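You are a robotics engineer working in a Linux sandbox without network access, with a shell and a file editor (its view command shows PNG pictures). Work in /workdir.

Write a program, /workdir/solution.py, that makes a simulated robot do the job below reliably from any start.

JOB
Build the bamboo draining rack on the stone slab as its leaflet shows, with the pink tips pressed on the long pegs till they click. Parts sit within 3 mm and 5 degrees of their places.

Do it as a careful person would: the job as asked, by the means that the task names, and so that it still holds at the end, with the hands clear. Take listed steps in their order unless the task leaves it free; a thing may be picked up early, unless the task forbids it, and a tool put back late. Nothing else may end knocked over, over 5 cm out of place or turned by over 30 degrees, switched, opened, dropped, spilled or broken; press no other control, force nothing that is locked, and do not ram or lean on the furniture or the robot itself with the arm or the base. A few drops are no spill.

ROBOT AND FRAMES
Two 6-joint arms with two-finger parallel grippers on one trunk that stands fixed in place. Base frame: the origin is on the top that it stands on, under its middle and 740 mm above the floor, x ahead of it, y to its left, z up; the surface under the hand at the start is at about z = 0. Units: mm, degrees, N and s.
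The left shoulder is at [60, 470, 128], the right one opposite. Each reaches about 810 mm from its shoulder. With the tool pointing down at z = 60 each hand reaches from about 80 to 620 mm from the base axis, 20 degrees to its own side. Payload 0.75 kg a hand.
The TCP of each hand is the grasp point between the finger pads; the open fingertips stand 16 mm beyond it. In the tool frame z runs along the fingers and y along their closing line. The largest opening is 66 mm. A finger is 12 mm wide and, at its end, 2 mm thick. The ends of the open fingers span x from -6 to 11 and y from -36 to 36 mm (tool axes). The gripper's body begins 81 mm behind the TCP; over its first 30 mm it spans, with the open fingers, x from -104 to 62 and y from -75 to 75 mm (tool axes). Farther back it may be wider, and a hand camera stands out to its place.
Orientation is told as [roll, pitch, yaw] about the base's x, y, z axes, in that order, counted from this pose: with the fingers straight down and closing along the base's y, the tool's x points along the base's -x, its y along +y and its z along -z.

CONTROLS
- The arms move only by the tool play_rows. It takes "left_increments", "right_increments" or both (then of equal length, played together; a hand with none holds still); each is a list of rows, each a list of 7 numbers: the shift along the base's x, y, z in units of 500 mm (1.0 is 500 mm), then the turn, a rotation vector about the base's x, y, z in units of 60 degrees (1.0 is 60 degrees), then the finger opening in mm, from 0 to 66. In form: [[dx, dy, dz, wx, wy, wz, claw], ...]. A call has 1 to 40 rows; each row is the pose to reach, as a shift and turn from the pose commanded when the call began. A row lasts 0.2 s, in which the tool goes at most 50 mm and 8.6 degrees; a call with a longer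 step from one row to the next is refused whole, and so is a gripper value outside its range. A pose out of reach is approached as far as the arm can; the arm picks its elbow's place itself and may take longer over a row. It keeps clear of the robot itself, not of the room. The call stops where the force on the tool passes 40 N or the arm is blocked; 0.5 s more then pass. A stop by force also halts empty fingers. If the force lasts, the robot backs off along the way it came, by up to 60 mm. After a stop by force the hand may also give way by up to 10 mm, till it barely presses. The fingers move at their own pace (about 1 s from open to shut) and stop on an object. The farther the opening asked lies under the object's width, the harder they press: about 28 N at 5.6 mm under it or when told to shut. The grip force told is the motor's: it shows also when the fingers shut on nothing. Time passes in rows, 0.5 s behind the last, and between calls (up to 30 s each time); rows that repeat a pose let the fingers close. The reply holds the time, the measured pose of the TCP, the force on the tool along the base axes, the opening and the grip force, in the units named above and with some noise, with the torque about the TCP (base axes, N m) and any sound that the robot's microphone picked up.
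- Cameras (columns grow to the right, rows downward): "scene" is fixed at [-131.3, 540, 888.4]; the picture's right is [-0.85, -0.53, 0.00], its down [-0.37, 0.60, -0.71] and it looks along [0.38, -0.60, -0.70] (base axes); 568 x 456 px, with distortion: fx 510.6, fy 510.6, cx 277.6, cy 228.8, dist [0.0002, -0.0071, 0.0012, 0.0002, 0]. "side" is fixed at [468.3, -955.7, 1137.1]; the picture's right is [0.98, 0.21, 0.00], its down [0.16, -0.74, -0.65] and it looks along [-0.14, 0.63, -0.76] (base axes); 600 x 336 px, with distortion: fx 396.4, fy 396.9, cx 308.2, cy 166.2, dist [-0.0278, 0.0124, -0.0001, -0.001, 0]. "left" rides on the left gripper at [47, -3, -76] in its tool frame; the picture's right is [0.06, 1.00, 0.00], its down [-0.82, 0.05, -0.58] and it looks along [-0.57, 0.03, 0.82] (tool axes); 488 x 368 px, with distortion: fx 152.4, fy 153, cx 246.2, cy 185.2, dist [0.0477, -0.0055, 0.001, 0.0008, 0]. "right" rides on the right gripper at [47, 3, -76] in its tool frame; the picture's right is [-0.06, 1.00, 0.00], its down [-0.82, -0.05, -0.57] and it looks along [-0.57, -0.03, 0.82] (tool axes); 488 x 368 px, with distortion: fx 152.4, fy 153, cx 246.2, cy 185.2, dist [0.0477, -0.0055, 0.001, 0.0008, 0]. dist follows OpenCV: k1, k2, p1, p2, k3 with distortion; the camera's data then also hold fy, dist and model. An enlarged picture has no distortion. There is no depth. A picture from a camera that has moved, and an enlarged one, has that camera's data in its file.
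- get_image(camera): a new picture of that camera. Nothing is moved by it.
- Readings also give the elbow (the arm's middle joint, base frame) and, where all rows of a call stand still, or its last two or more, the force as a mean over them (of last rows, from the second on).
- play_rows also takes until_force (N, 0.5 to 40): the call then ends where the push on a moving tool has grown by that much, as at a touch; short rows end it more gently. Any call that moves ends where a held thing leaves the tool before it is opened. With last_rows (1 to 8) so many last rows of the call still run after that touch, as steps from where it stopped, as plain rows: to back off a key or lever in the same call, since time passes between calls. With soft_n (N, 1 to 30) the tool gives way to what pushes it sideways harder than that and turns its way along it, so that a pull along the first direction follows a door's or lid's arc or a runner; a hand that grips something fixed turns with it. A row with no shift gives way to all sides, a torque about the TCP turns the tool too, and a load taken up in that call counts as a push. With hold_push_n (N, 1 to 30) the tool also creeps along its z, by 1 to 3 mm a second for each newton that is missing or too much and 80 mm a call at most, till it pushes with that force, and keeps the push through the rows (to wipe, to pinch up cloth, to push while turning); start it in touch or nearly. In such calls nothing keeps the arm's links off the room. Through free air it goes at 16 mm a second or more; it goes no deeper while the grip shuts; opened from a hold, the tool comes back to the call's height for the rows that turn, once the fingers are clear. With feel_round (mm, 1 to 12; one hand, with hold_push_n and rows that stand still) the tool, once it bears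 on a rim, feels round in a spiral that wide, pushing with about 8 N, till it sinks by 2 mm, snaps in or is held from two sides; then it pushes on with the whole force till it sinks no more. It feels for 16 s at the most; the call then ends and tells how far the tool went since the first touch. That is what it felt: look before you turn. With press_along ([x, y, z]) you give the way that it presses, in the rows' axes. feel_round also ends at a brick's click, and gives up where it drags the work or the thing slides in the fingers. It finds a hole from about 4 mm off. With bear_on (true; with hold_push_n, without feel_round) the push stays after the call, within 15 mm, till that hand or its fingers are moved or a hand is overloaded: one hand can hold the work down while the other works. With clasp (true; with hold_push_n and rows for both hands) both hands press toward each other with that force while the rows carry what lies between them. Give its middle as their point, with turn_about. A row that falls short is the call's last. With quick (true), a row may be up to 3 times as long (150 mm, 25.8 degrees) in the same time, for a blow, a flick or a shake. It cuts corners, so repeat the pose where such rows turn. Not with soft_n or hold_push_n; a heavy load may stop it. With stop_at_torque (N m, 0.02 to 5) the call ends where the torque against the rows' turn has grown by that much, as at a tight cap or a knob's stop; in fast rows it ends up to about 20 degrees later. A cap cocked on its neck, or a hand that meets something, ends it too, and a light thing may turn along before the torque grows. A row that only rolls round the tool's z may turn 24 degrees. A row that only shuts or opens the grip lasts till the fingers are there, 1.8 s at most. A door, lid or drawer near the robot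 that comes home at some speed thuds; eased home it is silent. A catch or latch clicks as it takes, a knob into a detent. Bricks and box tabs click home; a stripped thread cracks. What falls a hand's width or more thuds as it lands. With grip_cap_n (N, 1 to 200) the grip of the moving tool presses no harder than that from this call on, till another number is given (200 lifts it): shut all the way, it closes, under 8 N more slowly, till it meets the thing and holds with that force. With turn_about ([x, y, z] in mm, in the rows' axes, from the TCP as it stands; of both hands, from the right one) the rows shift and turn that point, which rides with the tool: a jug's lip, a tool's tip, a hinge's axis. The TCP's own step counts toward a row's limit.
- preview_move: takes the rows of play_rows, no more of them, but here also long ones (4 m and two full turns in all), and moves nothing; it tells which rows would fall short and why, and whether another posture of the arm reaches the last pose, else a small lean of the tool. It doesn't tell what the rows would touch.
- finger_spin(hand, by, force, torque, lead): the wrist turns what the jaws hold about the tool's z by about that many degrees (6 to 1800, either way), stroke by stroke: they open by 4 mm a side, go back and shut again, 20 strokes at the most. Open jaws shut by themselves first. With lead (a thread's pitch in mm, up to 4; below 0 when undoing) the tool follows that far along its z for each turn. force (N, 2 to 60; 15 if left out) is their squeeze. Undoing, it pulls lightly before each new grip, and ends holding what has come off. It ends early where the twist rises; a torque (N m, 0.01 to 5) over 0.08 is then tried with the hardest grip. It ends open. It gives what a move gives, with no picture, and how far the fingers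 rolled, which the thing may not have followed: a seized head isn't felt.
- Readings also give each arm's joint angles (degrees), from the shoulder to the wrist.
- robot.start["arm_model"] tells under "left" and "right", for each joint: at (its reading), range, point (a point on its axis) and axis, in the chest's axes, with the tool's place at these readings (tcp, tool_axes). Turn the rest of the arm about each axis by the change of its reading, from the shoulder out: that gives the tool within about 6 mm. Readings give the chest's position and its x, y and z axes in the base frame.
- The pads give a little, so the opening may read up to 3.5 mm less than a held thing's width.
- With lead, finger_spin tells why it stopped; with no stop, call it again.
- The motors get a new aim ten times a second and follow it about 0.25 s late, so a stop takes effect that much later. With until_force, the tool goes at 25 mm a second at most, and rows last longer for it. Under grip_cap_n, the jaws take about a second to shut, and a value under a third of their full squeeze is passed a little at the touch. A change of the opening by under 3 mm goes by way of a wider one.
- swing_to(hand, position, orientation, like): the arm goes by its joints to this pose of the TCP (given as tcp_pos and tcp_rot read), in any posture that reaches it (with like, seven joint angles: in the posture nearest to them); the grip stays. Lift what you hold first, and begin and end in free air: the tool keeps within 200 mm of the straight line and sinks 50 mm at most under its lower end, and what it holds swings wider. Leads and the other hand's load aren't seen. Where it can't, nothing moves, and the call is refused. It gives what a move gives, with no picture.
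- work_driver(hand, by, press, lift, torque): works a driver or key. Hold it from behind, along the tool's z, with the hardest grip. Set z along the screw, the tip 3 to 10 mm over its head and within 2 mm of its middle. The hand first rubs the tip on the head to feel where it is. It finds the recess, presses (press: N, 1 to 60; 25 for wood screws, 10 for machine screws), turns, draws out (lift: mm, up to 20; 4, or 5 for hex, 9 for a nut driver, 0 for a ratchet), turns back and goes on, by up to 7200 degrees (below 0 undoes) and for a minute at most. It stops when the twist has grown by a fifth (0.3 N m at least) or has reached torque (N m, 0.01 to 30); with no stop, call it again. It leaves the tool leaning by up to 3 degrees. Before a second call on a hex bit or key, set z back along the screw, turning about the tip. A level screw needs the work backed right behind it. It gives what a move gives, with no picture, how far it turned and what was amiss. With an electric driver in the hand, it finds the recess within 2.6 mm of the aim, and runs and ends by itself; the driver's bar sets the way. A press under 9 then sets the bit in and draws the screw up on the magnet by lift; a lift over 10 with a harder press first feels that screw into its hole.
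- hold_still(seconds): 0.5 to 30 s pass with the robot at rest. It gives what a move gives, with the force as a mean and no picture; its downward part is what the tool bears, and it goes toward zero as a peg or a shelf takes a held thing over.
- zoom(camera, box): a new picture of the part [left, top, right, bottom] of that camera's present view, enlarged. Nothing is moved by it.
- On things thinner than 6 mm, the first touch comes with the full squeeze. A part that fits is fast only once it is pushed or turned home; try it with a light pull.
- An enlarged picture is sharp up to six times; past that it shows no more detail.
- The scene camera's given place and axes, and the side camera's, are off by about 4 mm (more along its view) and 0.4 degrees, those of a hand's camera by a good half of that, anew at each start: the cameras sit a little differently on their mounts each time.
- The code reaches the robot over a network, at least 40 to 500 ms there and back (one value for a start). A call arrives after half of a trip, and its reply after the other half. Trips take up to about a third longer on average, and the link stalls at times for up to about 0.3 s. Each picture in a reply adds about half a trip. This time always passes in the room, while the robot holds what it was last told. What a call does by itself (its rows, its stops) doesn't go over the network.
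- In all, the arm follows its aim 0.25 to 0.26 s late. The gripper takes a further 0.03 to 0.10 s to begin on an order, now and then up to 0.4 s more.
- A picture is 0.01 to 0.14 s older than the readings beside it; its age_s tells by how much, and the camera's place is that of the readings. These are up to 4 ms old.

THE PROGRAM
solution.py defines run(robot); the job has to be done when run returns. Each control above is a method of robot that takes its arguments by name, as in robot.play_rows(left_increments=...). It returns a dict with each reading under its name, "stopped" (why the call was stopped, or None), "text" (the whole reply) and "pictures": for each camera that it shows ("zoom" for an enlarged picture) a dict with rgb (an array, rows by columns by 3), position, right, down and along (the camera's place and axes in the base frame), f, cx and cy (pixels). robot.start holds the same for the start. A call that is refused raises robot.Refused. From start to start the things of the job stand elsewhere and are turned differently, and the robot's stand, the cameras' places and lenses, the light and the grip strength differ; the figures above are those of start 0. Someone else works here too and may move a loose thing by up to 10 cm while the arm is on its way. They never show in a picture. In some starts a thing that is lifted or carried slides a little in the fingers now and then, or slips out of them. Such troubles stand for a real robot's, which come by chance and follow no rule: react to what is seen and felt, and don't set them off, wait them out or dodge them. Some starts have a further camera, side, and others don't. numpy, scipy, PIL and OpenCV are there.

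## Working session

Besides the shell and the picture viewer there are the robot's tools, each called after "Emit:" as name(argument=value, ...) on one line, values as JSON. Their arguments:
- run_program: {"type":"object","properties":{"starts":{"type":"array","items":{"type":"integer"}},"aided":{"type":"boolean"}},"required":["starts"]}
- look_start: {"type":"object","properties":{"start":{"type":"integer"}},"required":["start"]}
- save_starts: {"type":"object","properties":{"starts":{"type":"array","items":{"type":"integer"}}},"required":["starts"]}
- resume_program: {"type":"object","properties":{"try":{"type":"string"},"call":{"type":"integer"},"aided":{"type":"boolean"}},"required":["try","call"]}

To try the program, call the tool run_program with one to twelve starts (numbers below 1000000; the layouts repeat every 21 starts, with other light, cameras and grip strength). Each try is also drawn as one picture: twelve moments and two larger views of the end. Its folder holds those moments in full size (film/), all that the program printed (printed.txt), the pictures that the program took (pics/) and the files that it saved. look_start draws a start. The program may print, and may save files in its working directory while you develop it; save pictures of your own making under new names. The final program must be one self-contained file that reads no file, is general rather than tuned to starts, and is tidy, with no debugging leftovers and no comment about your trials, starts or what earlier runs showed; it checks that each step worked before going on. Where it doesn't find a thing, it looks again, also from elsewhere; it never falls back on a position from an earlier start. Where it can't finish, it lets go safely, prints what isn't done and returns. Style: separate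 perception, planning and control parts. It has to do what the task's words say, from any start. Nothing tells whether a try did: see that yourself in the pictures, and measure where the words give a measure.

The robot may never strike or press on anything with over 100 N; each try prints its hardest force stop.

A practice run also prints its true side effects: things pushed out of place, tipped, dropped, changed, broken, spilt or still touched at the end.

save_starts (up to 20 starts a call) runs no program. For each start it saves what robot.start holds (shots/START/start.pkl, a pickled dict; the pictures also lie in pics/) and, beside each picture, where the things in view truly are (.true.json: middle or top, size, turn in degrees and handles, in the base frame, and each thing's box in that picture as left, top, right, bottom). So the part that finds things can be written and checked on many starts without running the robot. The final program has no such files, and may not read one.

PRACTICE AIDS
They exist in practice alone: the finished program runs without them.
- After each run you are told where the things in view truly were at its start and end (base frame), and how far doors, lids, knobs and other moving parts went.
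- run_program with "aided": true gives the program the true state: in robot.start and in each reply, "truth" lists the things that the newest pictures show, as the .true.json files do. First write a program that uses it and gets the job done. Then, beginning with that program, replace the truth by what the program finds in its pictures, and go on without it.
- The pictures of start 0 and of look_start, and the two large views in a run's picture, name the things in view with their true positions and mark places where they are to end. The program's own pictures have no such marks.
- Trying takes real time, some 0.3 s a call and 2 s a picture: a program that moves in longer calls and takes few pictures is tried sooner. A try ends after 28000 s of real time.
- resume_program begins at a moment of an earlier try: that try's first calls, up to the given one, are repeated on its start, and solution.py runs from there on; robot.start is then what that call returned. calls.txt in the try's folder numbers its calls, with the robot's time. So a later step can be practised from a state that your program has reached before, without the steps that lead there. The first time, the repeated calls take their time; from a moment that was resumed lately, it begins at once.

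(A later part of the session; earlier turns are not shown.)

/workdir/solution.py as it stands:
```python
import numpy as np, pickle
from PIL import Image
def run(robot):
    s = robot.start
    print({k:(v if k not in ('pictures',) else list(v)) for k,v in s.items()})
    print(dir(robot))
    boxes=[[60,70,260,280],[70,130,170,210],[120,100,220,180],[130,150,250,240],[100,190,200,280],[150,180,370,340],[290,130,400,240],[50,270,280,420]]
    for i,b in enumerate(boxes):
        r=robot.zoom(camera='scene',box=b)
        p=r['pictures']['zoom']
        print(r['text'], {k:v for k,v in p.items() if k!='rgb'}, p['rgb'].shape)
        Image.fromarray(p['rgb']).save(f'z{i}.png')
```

View /tmp/s0.png

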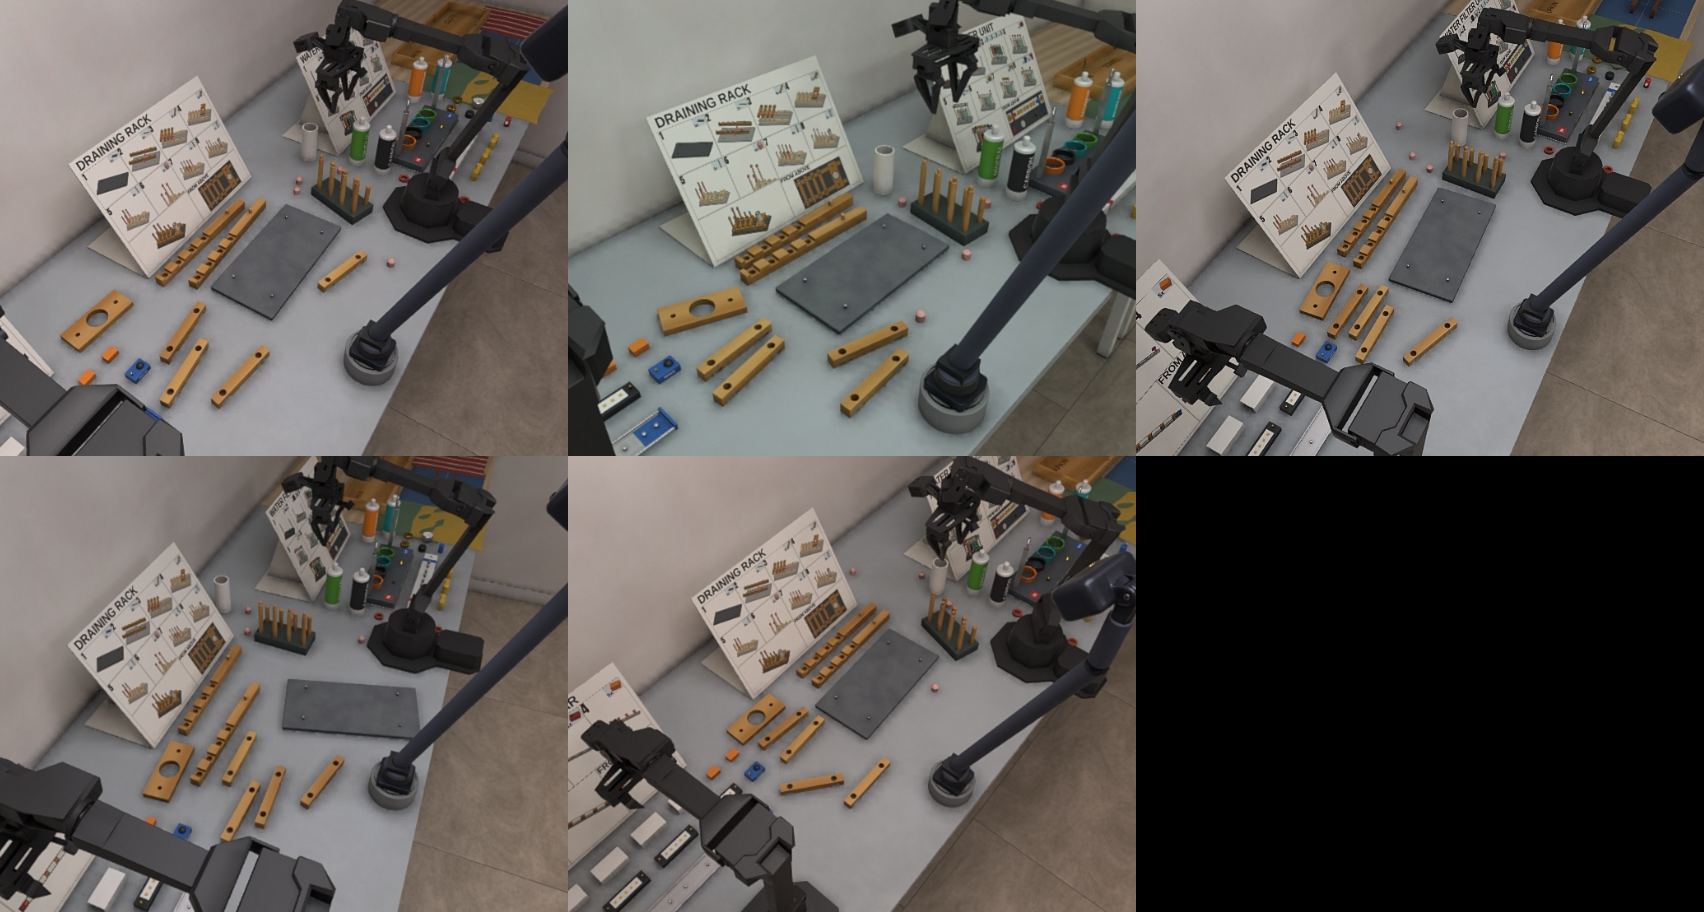

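View /tmp/s1.png

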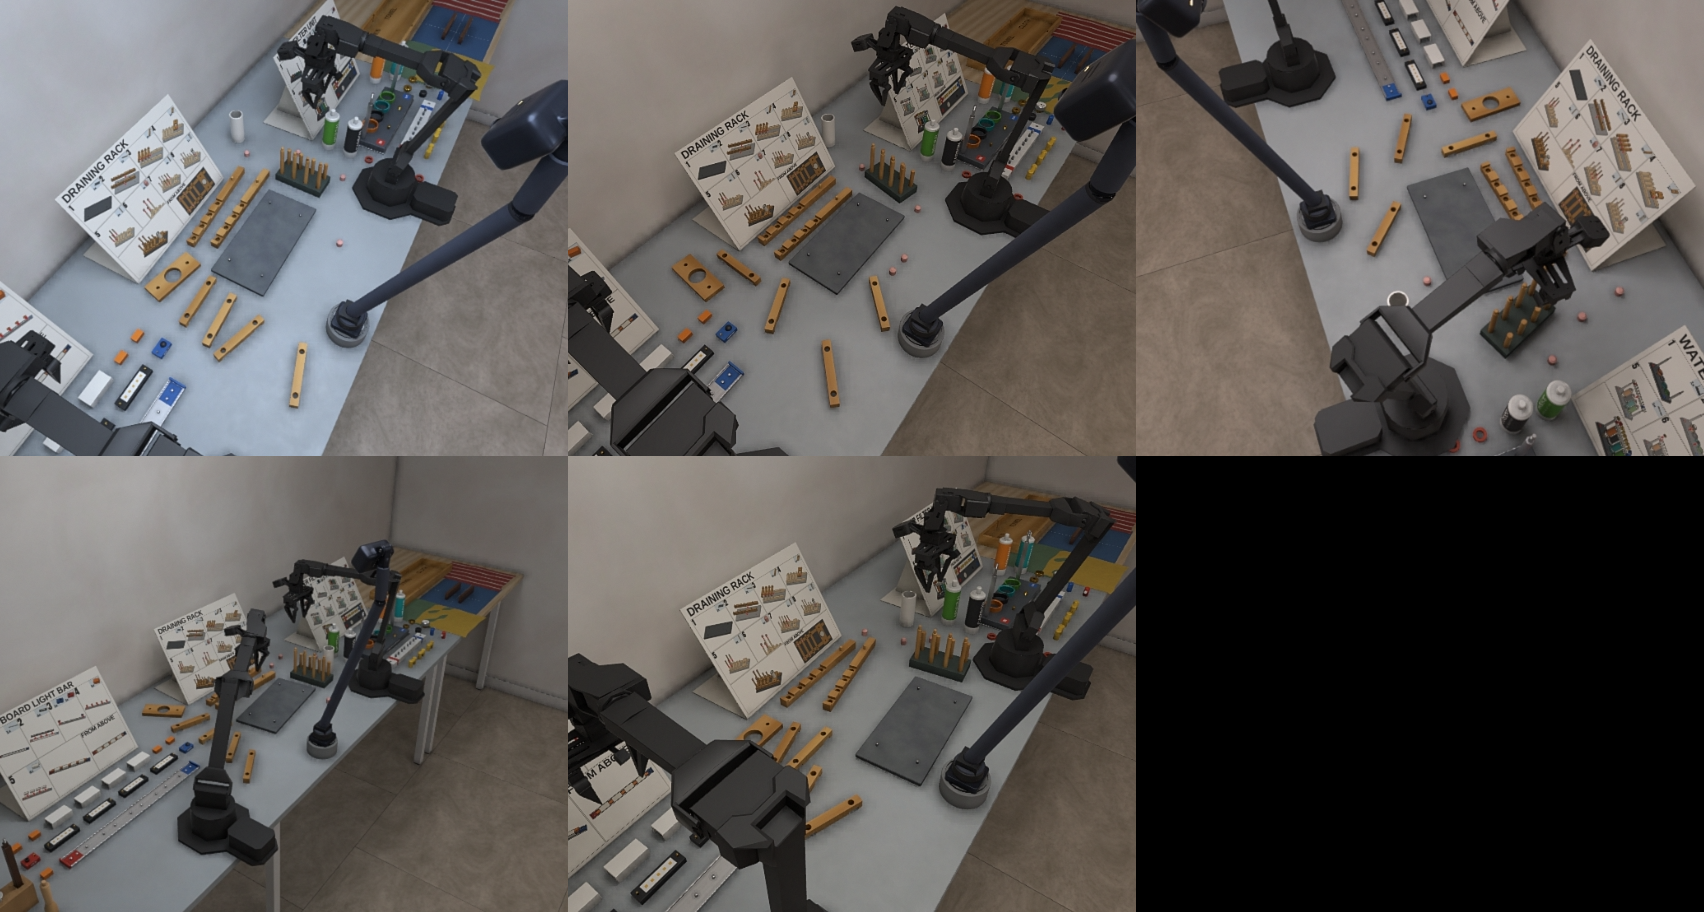

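View /tmp/s2.png

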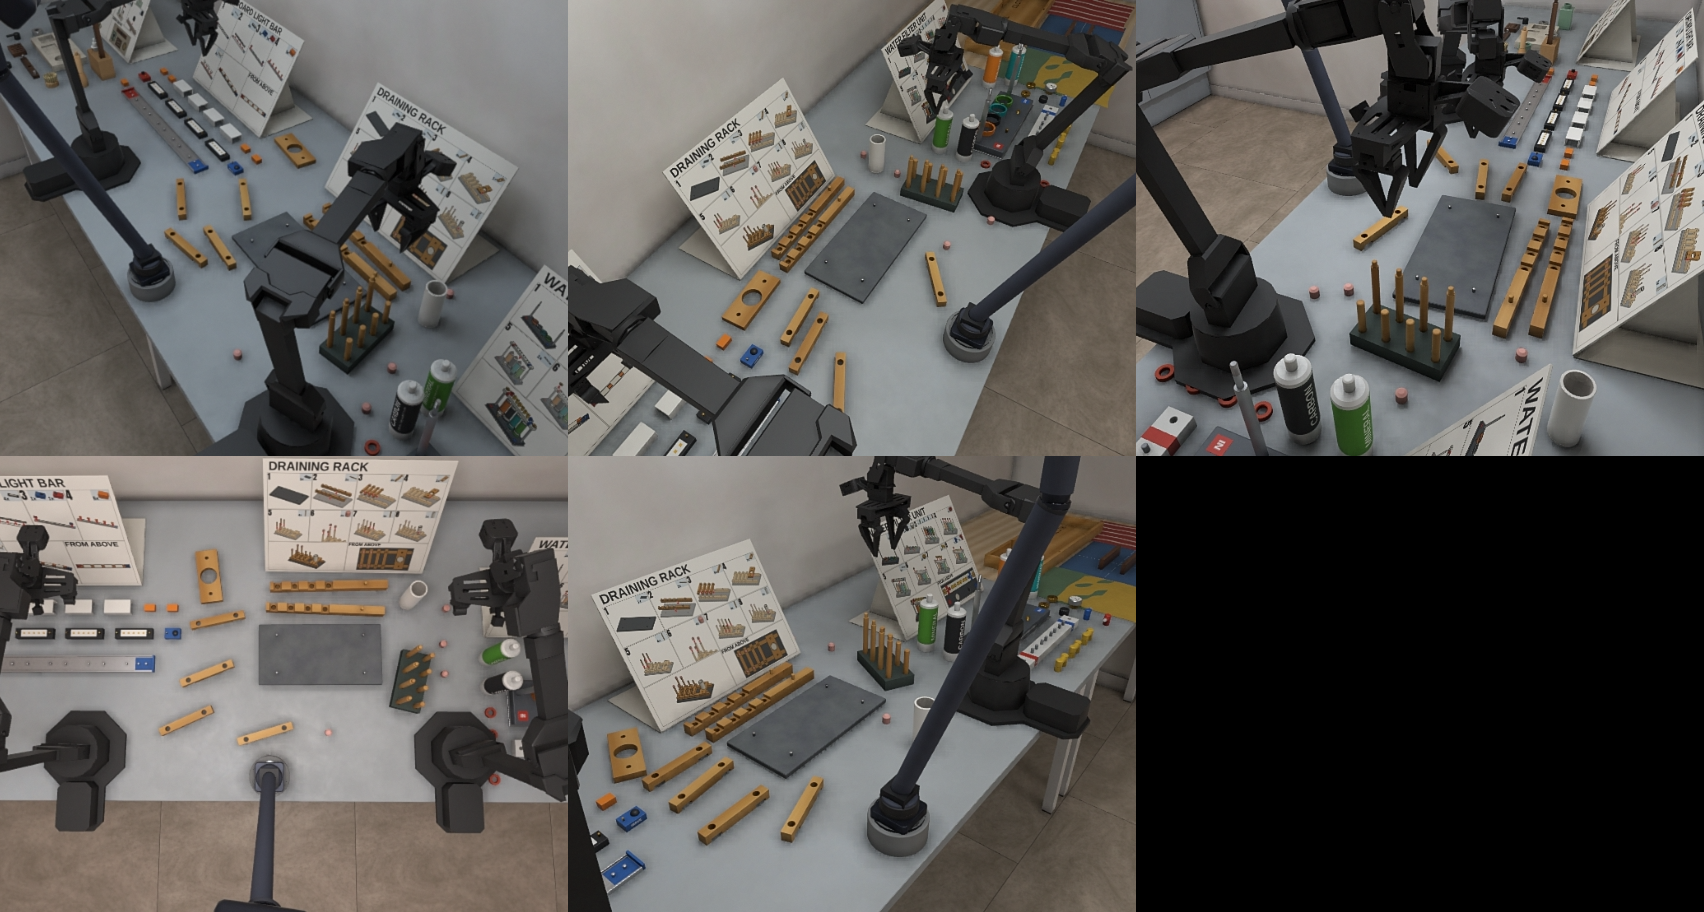

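View /tmp/s3.png

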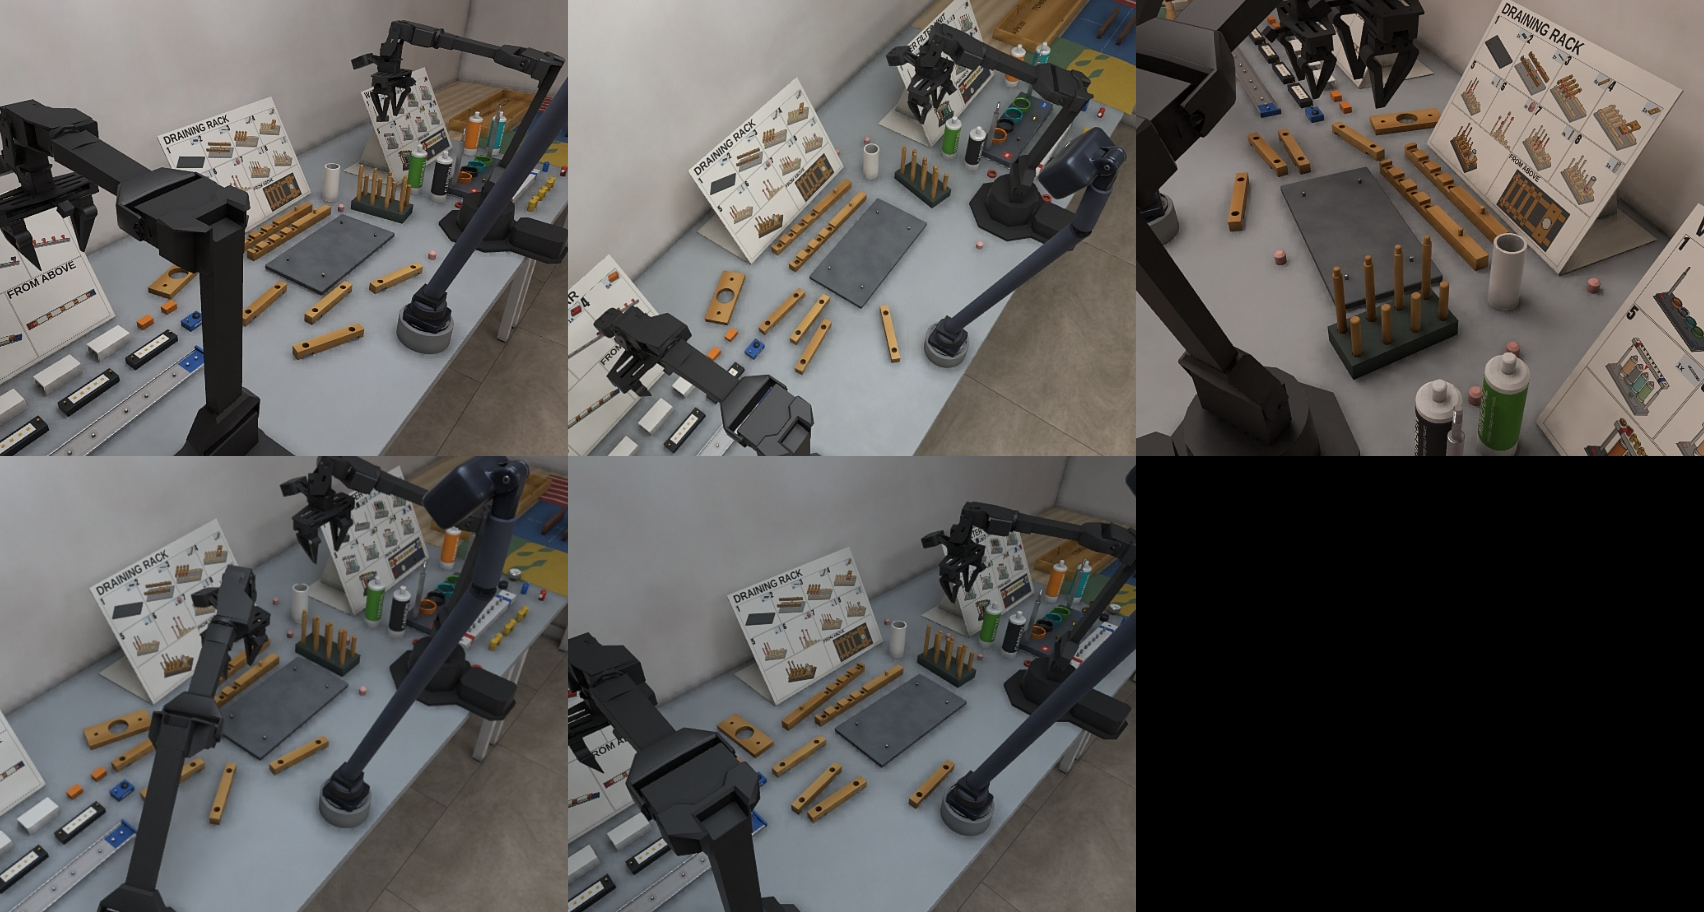

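```bash
cd /workdir; python3 -c "
import json,glob
for k in range(20):
    th={}
    for f in glob.glob(f'shots/{k}/pics/*.true.json'):
        for t in json.load(open(f))['things']:
            th[(t['name'],tuple(t['centre']))]=t
    out=[]
    for (n,c),t in sorted(th.items()):
        if 'peg' in n: continue
        out.append(f'{n.split()[-1]}({c[0]:.0f},{c[1]:.0f},{t[\"yaw\"]:.0f})')
    pg=[(c,t['yaw']) for (n,c),t in th.items() if 'peg' in n]
    import numpy as np
    print(k,' '.join(out),'pegs',len(pg),np.mean([p[0][:2] for p in pg],0).round(),pg[0][1])
"
```

```text
0 bar(148,-175,165) bar(191,161,-7) bar(286,211,-172) bar(346,143,8) plate(517,214,177) slab(293,-137,-90) rail(417,-115,-86) rail(472,-82,-91) pegs 8 [ 260. -386.] -108.0
1 bar(107,49,2) bar(166,-1,164) bar(266,166,8) bar(316,154,3) plate(430,138,-23) slab(300,-145,-89) rail(429,-116,-94) rail(477,-135,-90) pegs 8 [ 278. -379.] -97.0
2 bar(179,132,-20) bar(294,172,2) bar(334,130,0) bar(376,149,0) plate(454,125,7) slab(274,-134,-85) rail(430,-123,-88) rail(477,-135,-90) pegs 8 [ 300. -363.] -90.0
3 bar(141,38,165) bar(231,112,-177) bar(274,168,-3) bar(331,45,-1) plate(460,129,5) slab(141,-187,-165) rail(387,-15,-92) rail(482,-127,-91) pegs 8 [ 380. -371.] -92.0
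4 bar(148,114,180) bar(241,198,141) bar(337,124,3) bar(393,130,-5) plate(464,151,-1) slab(308,-130,-88) rail(428,-170,-88) rail(476,-169,-89) pegs 8 [ 257. -372.] -107.0
5 bar(52,158,18) bar(216,148,-18) bar(282,131,-176) bar(358,114,2) plate(457,86,-13) slab(300,-135,-90) rail(418,-200,-89) rail(484,-171,-86) pegs 8 [ 309. -384.] -91.0
6 bar(113,191,46) bar(124,-16,46) bar(316,134,25) bar(473,112,88) plate(536,194,84) slab(300,-135,-90) rail(411,-127,-92) rail(480,-138,-92) pegs 8 [ 330. -389.] -102.0
7 bar(114,103,-19) bar(133,-68,136) bar(261,165,150) bar(410,91,-88) plate(514,194,93) slab(300,-135,-90) rail(430,-138,-86) rail(490,-118,-92) pegs 8 [ 325. -380.] -67.0
8 bar(136,213,-150) bar(238,167,27) bar(341,135,-4) bar(446,146,-20) plate(579,145,-60) slab(271,-127,-82) rail(419,-133,-95) rail(477,-135,-90) pegs 8 [ 273. -358.] -86.0
9 bar(185,219,159) bar(265,207,-169) bar(327,103,0) bar(381,129,15) plate(458,149,1) slab(165,-107,-86) rail(407,-180,-79) rail(477,-135,-90) pegs 8 [ 226. -348.] -82.0
10 bar(111,56,10) bar(178,14,-4) bar(183,221,-24) bar(318,130,-26) plate(547,237,174) slab(299,-130,-90) rail(412,-172,-88) rail(466,-167,-92) pegs 8 [ 283. -369.] -77.0
11 bar(121,-112,35) bar(175,227,29) bar(280,172,6) bar(331,129,6) plate(450,145,3) slab(306,-132,-92) rail(436,-113,-91) rail(477,-135,-90) pegs 8 [ 244. -372.] -85.0
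12 bar(140,-132,164) bar(154,184,-136) bar(272,120,-168) bar(344,135,-2) plate(458,125,3) slab(303,-134,-86) rail(430,-157,-92) rail(477,-135,-90) pegs 8 [ 294. -383.] -95.0
13 bar(104,12,-163) bar(137,213,-155) bar(259,164,22) bar(401,140,13) plate(522,166,-82) slab(310,-129,-90) rail(430,-143,-92) rail(494,-153,-89) pegs 8 [ 239. -360.] -104.0
14 bar(155,59,-160) bar(235,142,0) bar(336,127,6) bar(411,123,-1) plate(522,161,-118) slab(315,-140,-89) rail(437,-126,-89) rail(490,-112,-88) pegs 8 [ 318. -407.] -118.0
15 bar(125,136,156) bar(126,-127,-17) bar(191,39,180) bar(294,128,4) plate(505,173,-166) slab(300,-135,-90) rail(428,-139,-91) rail(476,-119,-91) pegs 8 [ 318. -399.] -84.0
16 bar(126,44,-136) bar(255,174,8) bar(305,120,2) bar(374,141,-5) plate(516,189,-157) slab(300,-135,-90) rail(425,-126,-93) rail(491,-142,-94) pegs 8 [ 304. -410.] -105.0
17 bar(151,10,-18) bar(234,139,8) bar(282,130,0) bar(405,114,16) plate(527,149,80) slab(299,-142,-92) rail(427,-150,-86) rail(488,-115,-88) pegs 8 [ 265. -370.] -86.0
18 bar(149,-47,165) bar(203,131,-150) bar(305,173,-9) bar(417,158,-6) plate(508,148,-22) slab(282,-145,-91) rail(398,-112,-90) rail(457,-154,-87) pegs 8 [ 309. -364.] -91.0
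19 bar(91,-10,-178) bar(206,162,-5) bar(258,172,8) bar(352,141,-1) plate(499,189,-87) slab(274,-131,-92) rail(402,-117,-91) rail(468,-49,96) pegs 8 [ 316. -372.] -95.0
```

```bash
mkdir -p /workdir/dev; cd /workdir; cat > dev/base.py <<'EOF'
import numpy as np, pickle, time, os
from scipy.spatial.transform import Rotation as Rot
R0=np.diag([-1.,1,-1])
def rot_of(rpy): return Rot.from_euler('xyz',rpy,degrees=True).as_matrix()@R0
def rpy_of(R): return Rot.from_matrix(R@R0).as_euler('xyz',degrees=True)
LOG=[]
class A:
    def __init__(s,robot,side):
        s.r=robot;s.side=side;s.last=robot.start;s.grip=66 if robot.start[side+'_grip_width']>60 else 0
    def upd(s,r):
        s.last=r; return r
    @property
    def p(s): return np.array(s.last[s.side+'_tcp_pos'])
    @property
    def R(s): return rot_of(s.last[s.side+'_tcp_rot'])
    def rows(s,rows,**k):
        t=time.time()
        r=s.r.play_rows(**{s.side+'_increments':[list(map(float,x)) for x in rows]},**k)
        s.upd(r); s.dt=time.time()-t
        LOG.append((s.side,np.array(rows),k,{a:b for a,b in r.items() if a not in('pictures',)}))
        return r
    def rel(s,d,w=(0,0,0),grip=None,step=40,hold=1,**k):
        d=np.array(d,float);w=np.array(w,float)
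        n=int(max(1,np.ceil(np.linalg.norm(d)/step),np.ceil(np.linalg.norm(w)/7)))
        if grip is not None: s.grip=grip
        rows=[[*(d*min(i,n)/n/500),*(w*min(i,n)/n/60),s.grip] for i in range(1,n+1+hold)]
        return s.rows(rows,**k)
    def go(s,p,rpy=None,R=None,**k):
        if rpy is not None: R=rot_of(rpy)
        w=np.zeros(3) if R is None else Rot.from_matrix(R@s.R.T).as_rotvec(degrees=True)
        return s.rel(np.array(p)-s.p,w,**k)
    def say(s,t=''):
        l=s.last;h=s.side
        print(t,'t',l['clock'],l[h+'_tcp_pos'],l[h+'_tcp_rot'],'F',l[h+'_wrist_force'],'g',l[h+'_grip_width'],l[h+'_grasp_force'],l['stopped'])
def cam_px(p,X):
    d=np.array(X,float)-p['position']
    z=d@p['along']
    return np.array([p['cx']+p['f']*(d@p['right'])/z,p['cy']+p['f']*(d@p['down'])/z]).T
def zoom_at(robot,cam,pic,X,k):
    h,w=pic['rgb'].shape[:2]
    u,v=cam_px(pic,X)
    bw,bh=w/k,h/k
    u=np.clip(u,bw/2,w-bw/2);v=np.clip(v,bh/2,h-bh/2)
    return robot.zoom(camera=cam,box=[int(round(x)) for x in (u-bw/2,v-bh/2,u+bw/2,v+bh/2)])
EOF
cat > dev/e1.py <<'EOF'
def run(robot):
    print(os.getcwd(), os.path.exists('/workdir/dev/base.py'), os.cpu_count())
    a=A(robot,'right')
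    t=time.time()
    r=a.go([280,-240,277],[0,0,0]); a.say(); print(list(r['pictures']),a.dt); print(r['text'])
    r=a.go([280,-240,140],[0,0,0]); a.say(); print(list(r['pictures']),a.dt)
    t=time.time(); r=robot.get_image(camera='right'); print(time.time()-t, r.keys(), r['text'])
    pic=r['pictures']['right']; print({k:v for k,v in pic.items() if k!='rgb'})
    t=time.time(); r=zoom_at(robot,'right',pic,[293-45,-137-115,12],6); print(time.time()-t, r.keys(), r['text'],{k:v for k,v in r['pictures']['zoom'].items() if k!='rgb'})
    zoom_at(robot,'right',pic,[293+45,-137-115,12],6)
    zoom_at(robot,'right',pic,[293,-137-115,12],2)
    a.go([390,-200,120],[0,0,0]); a.say()
    r=robot.get_image(camera='right');pic=r['pictures']['right']
    zoom_at(robot,'right',pic,[422,-210,25],6)
    zoom_at(robot,'right',pic,[417,-120,25],5)
    a.go([390,-80,120],[0,0,0]); a.say()
    r=robot.get_image(camera='right');pic=r['pictures']['right']
    zoom_at(robot,'right',pic,[414,-70,25],5)
    zoom_at(robot,'right',pic,[410,0,25],4)
    print(robot.hold_still(seconds=0.5).keys())
    print(robot.preview_move(right_increments=[[0,0.5,0,0,0,0,66]]))
EOF
cat dev/base.py dev/e1.py > solution.py
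```

```text
(no output)
```

Emit:
run_program(starts=[0], aided=true)

```text
start 0: the program ran to its end; ended at 11 s after 16 calls; force stops 0; side effects: none; picture: runs/003_start0/film.png
truly, at the start (base frame, mm): drip slab middle [293.0, -137.0, 11.0], turned -90.0 degrees; notched rail middle [417.0, -115.0, 19.0], turned -86.0 degrees; notched rail middle [472.0, -82.0, 19.0], turned -91.0 degrees; cross bar middle [191.0, 161.0, 10.0], turned -7.0 degrees; cross bar middle [286.0, 211.0, 10.0], turned -172.0 degrees; cross bar middle [148.0, -175.0, 10.0], turned 165.0 degrees; cross bar middle [346.0, 143.0, 10.0], turned 8.0 degrees; long peg middle [208.0, -347.0, 69.0], turned -108.0 degrees; long peg middle [248.0, -359.0, 69.0], turned -108.0 degrees; long peg middle [287.0, -372.0, 69.0], turned -108.0 degrees; long peg middle [326.0, -384.0, 69.0], turned -108.0 degrees; short peg middle [195.0, -389.0, 46.0], turned -108.0 degrees; short peg middle [234.0, -401.0, 46.0], turned -108.0 degrees; short peg middle [273.0, -414.0, 46.0], turned -108.0 degrees; short peg middle [312.0, -426.0, 46.0], turned -108.0 degrees; cup plate middle [517.0, 214.0, 7.0], turned 177.0 degrees
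truly, at the end (base frame, mm): drip slab middle [293.0, -137.0, 11.0], turned -90.0 degrees; notched rail middle [417.0, -115.0, 19.0], turned -86.0 degrees; notched rail middle [472.0, -82.0, 19.0], turned -91.0 degrees; cross bar middle [191.0, 161.0, 10.0], turned -7.0 degrees; cross bar middle [286.0, 211.0, 10.0], turned -172.0 degrees; cross bar middle [148.0, -175.0, 10.0], turned 165.0 degrees; cross bar middle [346.0, 143.0, 10.0], turned 8.0 degrees; long peg middle [208.0, -347.0, 69.0], turned -108.0 degrees; long peg middle [248.0, -359.0, 69.0], turned -108.0 degrees; long peg middle [287.0, -372.0, 69.0], turned -108.0 degrees; long peg middle [326.0, -384.0, 69.0], turned -108.0 degrees; short peg middle [195.0, -389.0, 46.0], turned -108.0 degrees; short peg middle [234.0, -401.0, 46.0], turned -108.0 degrees; short peg middle [273.0, -414.0, 46.0], turned -108.0 degrees; short peg middle [312.0, -426.0, 46.0], turned -108.0 degrees; cup plate middle [517.0, 214.0, 7.0], turned 177.0 degrees
row 1 (row 1: the arm is stretched; short by 174.0 mm and 0.0 degrees; no clear posture reaches the last pose from here)', 'right hand would fall short': 'row 1 (row 1: the arm is stretched; short by 174.0 mm and 0.0 degrees; no clear posture reaches the last pose from here)', 'truth': [{'name': 'drip slab', 'centre': [293.0, -137.0, 11.0], 'size': [320.0, 160.0, 22.0], 'yaw': -90.0, 'tilt': 0, 'foot_top_z': [0.0, 22.0]}, {'name': 'notched rail', 'centre': [417.0, -115.0, 19.0], 'size': [310.0, 22.0, 37.0], 'yaw': -86.0, 'tilt': 0, 'foot_top_z': [0.0, 37.0]}, {'name': 'notched rail', 'centre': [472.0, -82.0, 19.0], 'size': [310.0, 22.0, 37.0], 'yaw': -91.0, 'tilt': 0, 'foot_top_z': [0.0, 37.0]}, {'name': 'cross bar', 'centre': [191.0, 161.0, 10.0], 'size': [20.0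, 144.0, 20.0], 'yaw': -7.0, 'tilt': 0, 'foot_top_z': [0.0, 20.0]}, {'name': 'cross bar', 'centre': [286.0, 211.0, 10.0], 'size': [20.0, 144.0, 20.0], 'yaw': -172.0, 'tilt': 0, 'foot_top_z': [0.0, 20.0]}, {'name': 'cross bar', 'centre': [148.0, -175.0, 10.0], 'size': [20.0, 144.0, 20.0], 'yaw': 165.0, 'tilt': 0, 'foot_top_z': [0.0, 20.0]}, {'name': 'cross bar', 'centre': [346.0, 143.0, 10.0], 'size': [20.0, 144.0, 20.0], 'yaw': 8.0, 'tilt': 0, 'foot_top_z': [0.0, 20.0]}, {'name': 'long peg', 'centre': [208.0, -347.0, 69.0], 'size': [12.0, 12.0, 125.0], 'yaw': -108.0, 'tilt': 0, 'foot_top_z': [6.0, 131.0]}, {'name': 'long peg', 'centre': [248.0, -359.0, 69.0], 'size': [12.0, 12.0, 125.0], 'yaw': -108.0, 'tilt': 0, 'foot_top_z': [6.0, 131.0]}, {'name': 'long peg', 'centre': [287.0, -372.0, 69.0], 'size': [12.0, 12.0, 125.0], 'yaw': -108.0, 'tilt': 0, 'foot_top_z': [6.0, 131.0]}, {'name': 'long peg', 'centre': [326.0, -384.0, 69.0], 'size': [12.0, 12.0, 125.0], 'yaw': -108.0, 'tilt': 0, 'foot_top_z': [6.0, 131.0]}, {'name': 'short peg', 'centre': [195.0, -389.0, 46.0], 'size': [12.0, 12.0, 80.0], 'yaw': -108.0, 'tilt': 0, 'foot_top_z': [6.0, 86.0]}, {'name': 'short peg', 'centre': [234.0, -401.0, 46.0], 'size': [12.0, 12.0, 80.0], 'yaw': -108.0, 'tilt': 0, 'foot_top_z': [6.0, 86.0]}, {'name': 'short peg', 'centre': [273.0, -414.0, 46.0], 'size': [12.0, 12.0, 80.0], 'yaw': -108.0, 'tilt': 0, 'foot_top_z': [6.0, 86.0]}, {'name': 'short peg', 'centre': [312.0, -426.0, 46.0], 'size': [12.0, 12.0, 80.0], 'yaw': -108.0, 'tilt': 0, 'foot_top_z': [6.0, 86.0]}, {'name': 'cup plate', 'centre': [517.0, 214.0, 7.0], 'size': [58.0, 144.0, 14.0], 'yaw': 177.0, 'tilt': 0, 'foot_top_z': [0.0, 14.0]}], 'pictures': {}}
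```

```bash
cd /workdir; d=$(ls -d runs/* | tail -1); cat $d/printed.txt | cut -c1-900; ls $d/pics | grep png; cat $d/calls.txt
```

```text
/workdir/runs/003_start0 True 2
 t 1.9 [278.1, -242.5, 274.8] [-0.7, 0.3, 0.1] F [-2.4, -3.0, -2.7] g 66.3 0.0 None
[] 1.519439935684204
clock: 1.9
left_tcp_pos: [395.9, 470.5, 269.0]
left_tcp_rot: [0.1, 1.1, -0.2]
left_wrist_force: [1.1, 0.8, 1.0]
left_torque: [-0.03, -0.01, -0.02]
left_grip_width: 65.9
left_grasp_force: 0.0
left_joint angles: [0.0, -3.3, 0.0, 86.0, -0.1, 98.4, -0.2]
left_elbow: [99.6, 470.1, 430.0]
right_tcp_pos: [278.1, -242.5, 274.8]
right_tcp_rot: [-0.7, 0.3, 0.1]
right_wrist_force: [-2.4, -3.0, -2.7]
right_torque: [-0.02, 0.05, 0.03]
right_grip_width: 66.3
right_grasp_force: 0.0
right_joint angles: [46.3, -7.3, 0.0, 89.4, -0.2, 98.7, 46.1]
right_elbow: [73.0, -455.1, 432.2]
right joints allow a turn about the tool's z of: [120.0, -220.0]
chest position: [0.1, -0.0, 128.0]
chest axes: [[1.0, 0.0, 0.0], [0.0, 1.0, 0.0], [0.0, 0.0, 1.0]]
 t 3.6 [282.2, -237.5, 145.3] [0.6, -0.9, -0.1] F [0.6, -0.1, 2.0] g 66.3 0.1 None
[] 1.5078058242797852
1.1607983112335205 dict_keys(['stopped', 'text', 'taken', 'truth', 'pictures']) taken
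{'position': array([ 234.2, -235.7,  220.8]), 'right': array([0.0635, 0.998 , 0.0101]), 'down': array([ 0.8074, -0.0572,  0.5873]), 'along': array([ 0.5866, -0.0291, -0.8093]), 'f': 152.4, 'cx': 246.2, 'cy': 185.2, 'fy': 153.0, 'dist': array([ 0.0477, -0.0055,  0.001 ,  0.0008,  0.    ]), 'model': 'radial', 'age_s': 0.021}
0.840125560760498 dict_keys(['stopped', 'text', '6.09 times; it has an f, cx and cy of its own', 'truth', 'pictures']) 6.09 times; it has an f, cx and cy of its own {'position': array([ 234.1, -235.7,  220.7]), 'right': array([0.0635, 0.998 , 0.01  ]), 'down': array([ 0.8075, -0.0572,  0.5872]), 'along': array([ 0.5865, -0.0292, -0.8093]), 'f': 928.6, 'cx': 332.4, 'cy': 749.1, 'age_s': 0.024}
 t 6.1 [384.8, -202.1, 112.2] [-0.5, 0.6, 0.0] F [-3.2, -3.1, -0.6] g 66.3 0.1 None
 t 8.7 [393.2, -81.0, 118.9] [-0.3, 0.3, 0.2] F [-3.6, -4.4, -1.1] g 66.3 0.1 None
dict_keys(['stopped', 'text', 'clock', 'left_tcp_pos', 'left_tcp_rot', 'left_wrist_force', 'left_mean force', 'left_torque', 'left_grip_width', 'left_grasp_force', 'left_joint angles', 'left_elbow', 'right_tcp_pos', 'right_tcp_rot', 'right_wrist_force', 'right_mean force', 'right_torque', 'right_grip_width', 'right_grasp_force', 'right_joint angles', 'right_elbow', 'chest position', 'chest axes', 'truth', 'pictures'])
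{'stopped': None, 'text': 'right hand would fall short: row 1 (row 1: the arm is stretched; short by 174.0 mm and 0.0 degrees; no clear posture reaches the last pose from here)', 'right hand would fall short': 'row 1 (row 1: the arm is stretched; short by 174.0 mm and 0.0 degrees; no clear posture reaches the last pose from here)', 'truth': [{'name': 'drip slab', 'centre': [293.0, -137.0, 11.0], 'size': [320.0, 160.0, 22.0], 'yaw': -90.0, 'tilt': 0, 'foot_top_z': [0.0, 22.0]}, {'name': 'notched rail', 'centre': [417.0, -115.0, 19.0], 'size': [310.0, 22.0, 37.0], 'yaw': -86.0, 'tilt': 0, 'foot_top_z': [0.0, 37.0]}, {'name': 'notched rail', 'centre': [472.0, -82.0, 19.0], 'size': [310.0, 22.0, 37.0], 'yaw': -91.0, 'tilt': 0, 'foot_top_z': [0.0, 37.0]}, {'name': 'cross bar', 'centre': [191.0, 161.0, 10.0], 'size': [20.0, 144.0, 20.0], 'yaw': -7.0, 'tilt': 0, 'foot_top_z': [0.0, 20.0]}, {'na
000_left.png
000_right.png
000_scene.png
000_side.png
003_right.png
004_zoom.png
005_zoom.png
006_zoom.png
009_right.png
010_zoom.png
011_zoom.png
013_right.png
014_zoom.png
015_zoom.png
1 1.9 s play_rows
2 3.6 s play_rows
3 3.8 s get_image
4 4.0 s zoom
5 4.3 s zoom
6 4.6 s zoom
7 6.1 s play_rows
8 6.3 s get_image
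9 6.6 s zoom
10 6.9 s zoom
11 8.7 s play_rows
12 8.8 s get_image
13 9.1 s zoom
14 9.4 s zoom
15 10.7 s hold_still
16 10.8 s preview_move
```

```bash
cd /workdir; cat > dev/mont.py <<'EOF'
#!/usr/bin/env python3
import sys,os
from PIL import Image, ImageDraw
def mont(files,out='/tmp/m.png',cols=3,scale=1.0):
    ims=[Image.open(f).convert('RGB') for f in files]
    w=int(max(i.width for i in ims)*scale);h=int(max(i.height for i in ims)*scale)
    rows=(len(ims)+cols-1)//cols
    W=Image.new('RGB',(w*cols,h*rows))
    for j,(im,f) in enumerate(zip(ims,files)):
        im=im.resize((int(im.width*scale),int(im.height*scale)),Image.LANCZOS)
        ImageDraw.Draw(im).text((2,2),os.path.basename(f)[:-4],fill=(255,255,0))
        W.paste(im,((j%cols)*w,(j//cols)*h))
    W.save(out)
if __name__=='__main__':
    mont(sys.argv[3:],cols=int(sys.argv[1]),scale=float(sys.argv[2]))
EOF
chmod +x dev/mont.py; dev/mont.py 3 1 runs/003_start0/pics/00[3-9]*.png runs/003_start0/pics/01[0145]*.png
```

```text
(no output)
```

View /tmp/m.png

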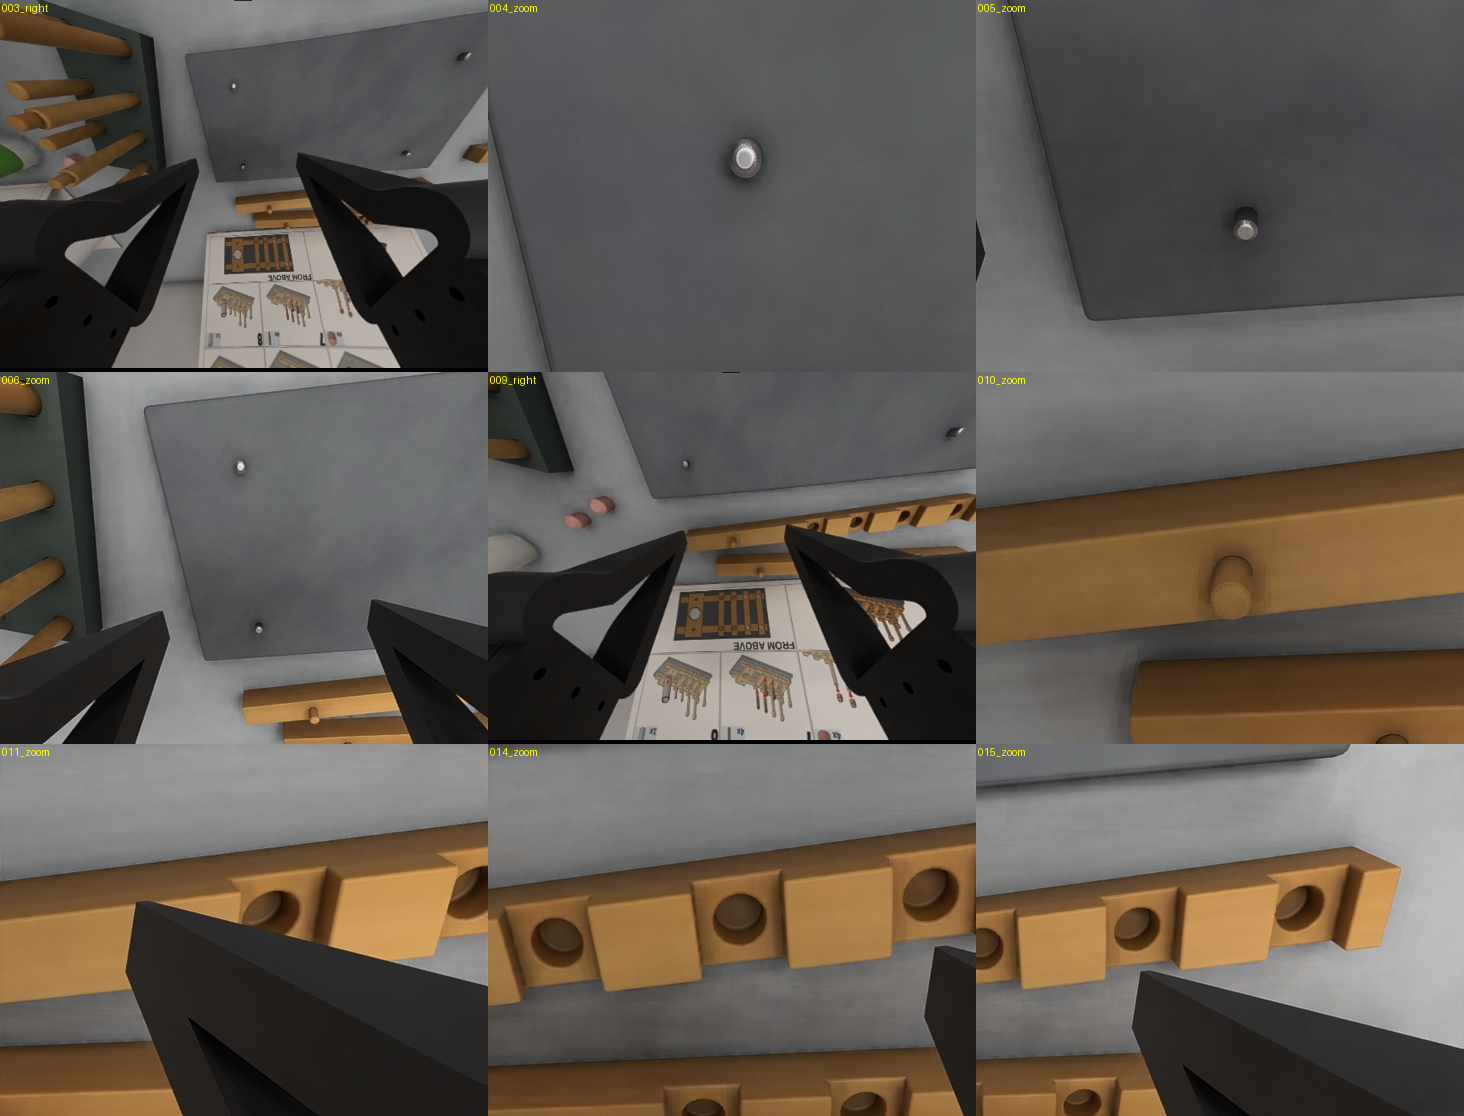

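```bash
cd /workdir; cat > dev/e2.py <<'EOF'
def run(robot):
    print('T0',time.time())
    s=robot.start; pic=s['pictures']['scene']
    seen={}
    for t in s['truth']:
        n=t['name']; seen[n]=seen.get(n,0)+1
        c=np.array(t['centre']); y=np.radians(t['yaw']); ex=np.array([np.cos(y),np.sin(y),0]); ey=np.array([-ex[1],ex[0],0])
        if n=='drip slab': pts=[c+ex*120+ey*40,c-ex*120+ey*40,c+ex*120-ey*40,c-ex*120-ey*40]
        elif n=='notched rail' and seen[n]==1: pts=[c-ex*100,c,c+ex*100]
        elif n=='cross bar' and seen[n]<3: pts=[c]
        elif n=='cup plate': pts=[c]
        elif n=='long peg' and seen[n]in(1,4): pts=[c]
        else: pts=[]
        for X in pts: zoom_at(robot,'scene',pic,X,6)
    zoom_at(robot,'scene',pic,[470,-360,40],6)
    zoom_at(robot,'scene',pic,[560,-140,130],4)
    zoom_at(robot,'scene',pic,[530,-220,50],6)
    zoom_at(robot,'scene',pic,[530,-50,50],6)
    print('T1',time.time())
EOF
cat dev/base.py dev/e2.py > solution.py
```

```text
(no output)
```

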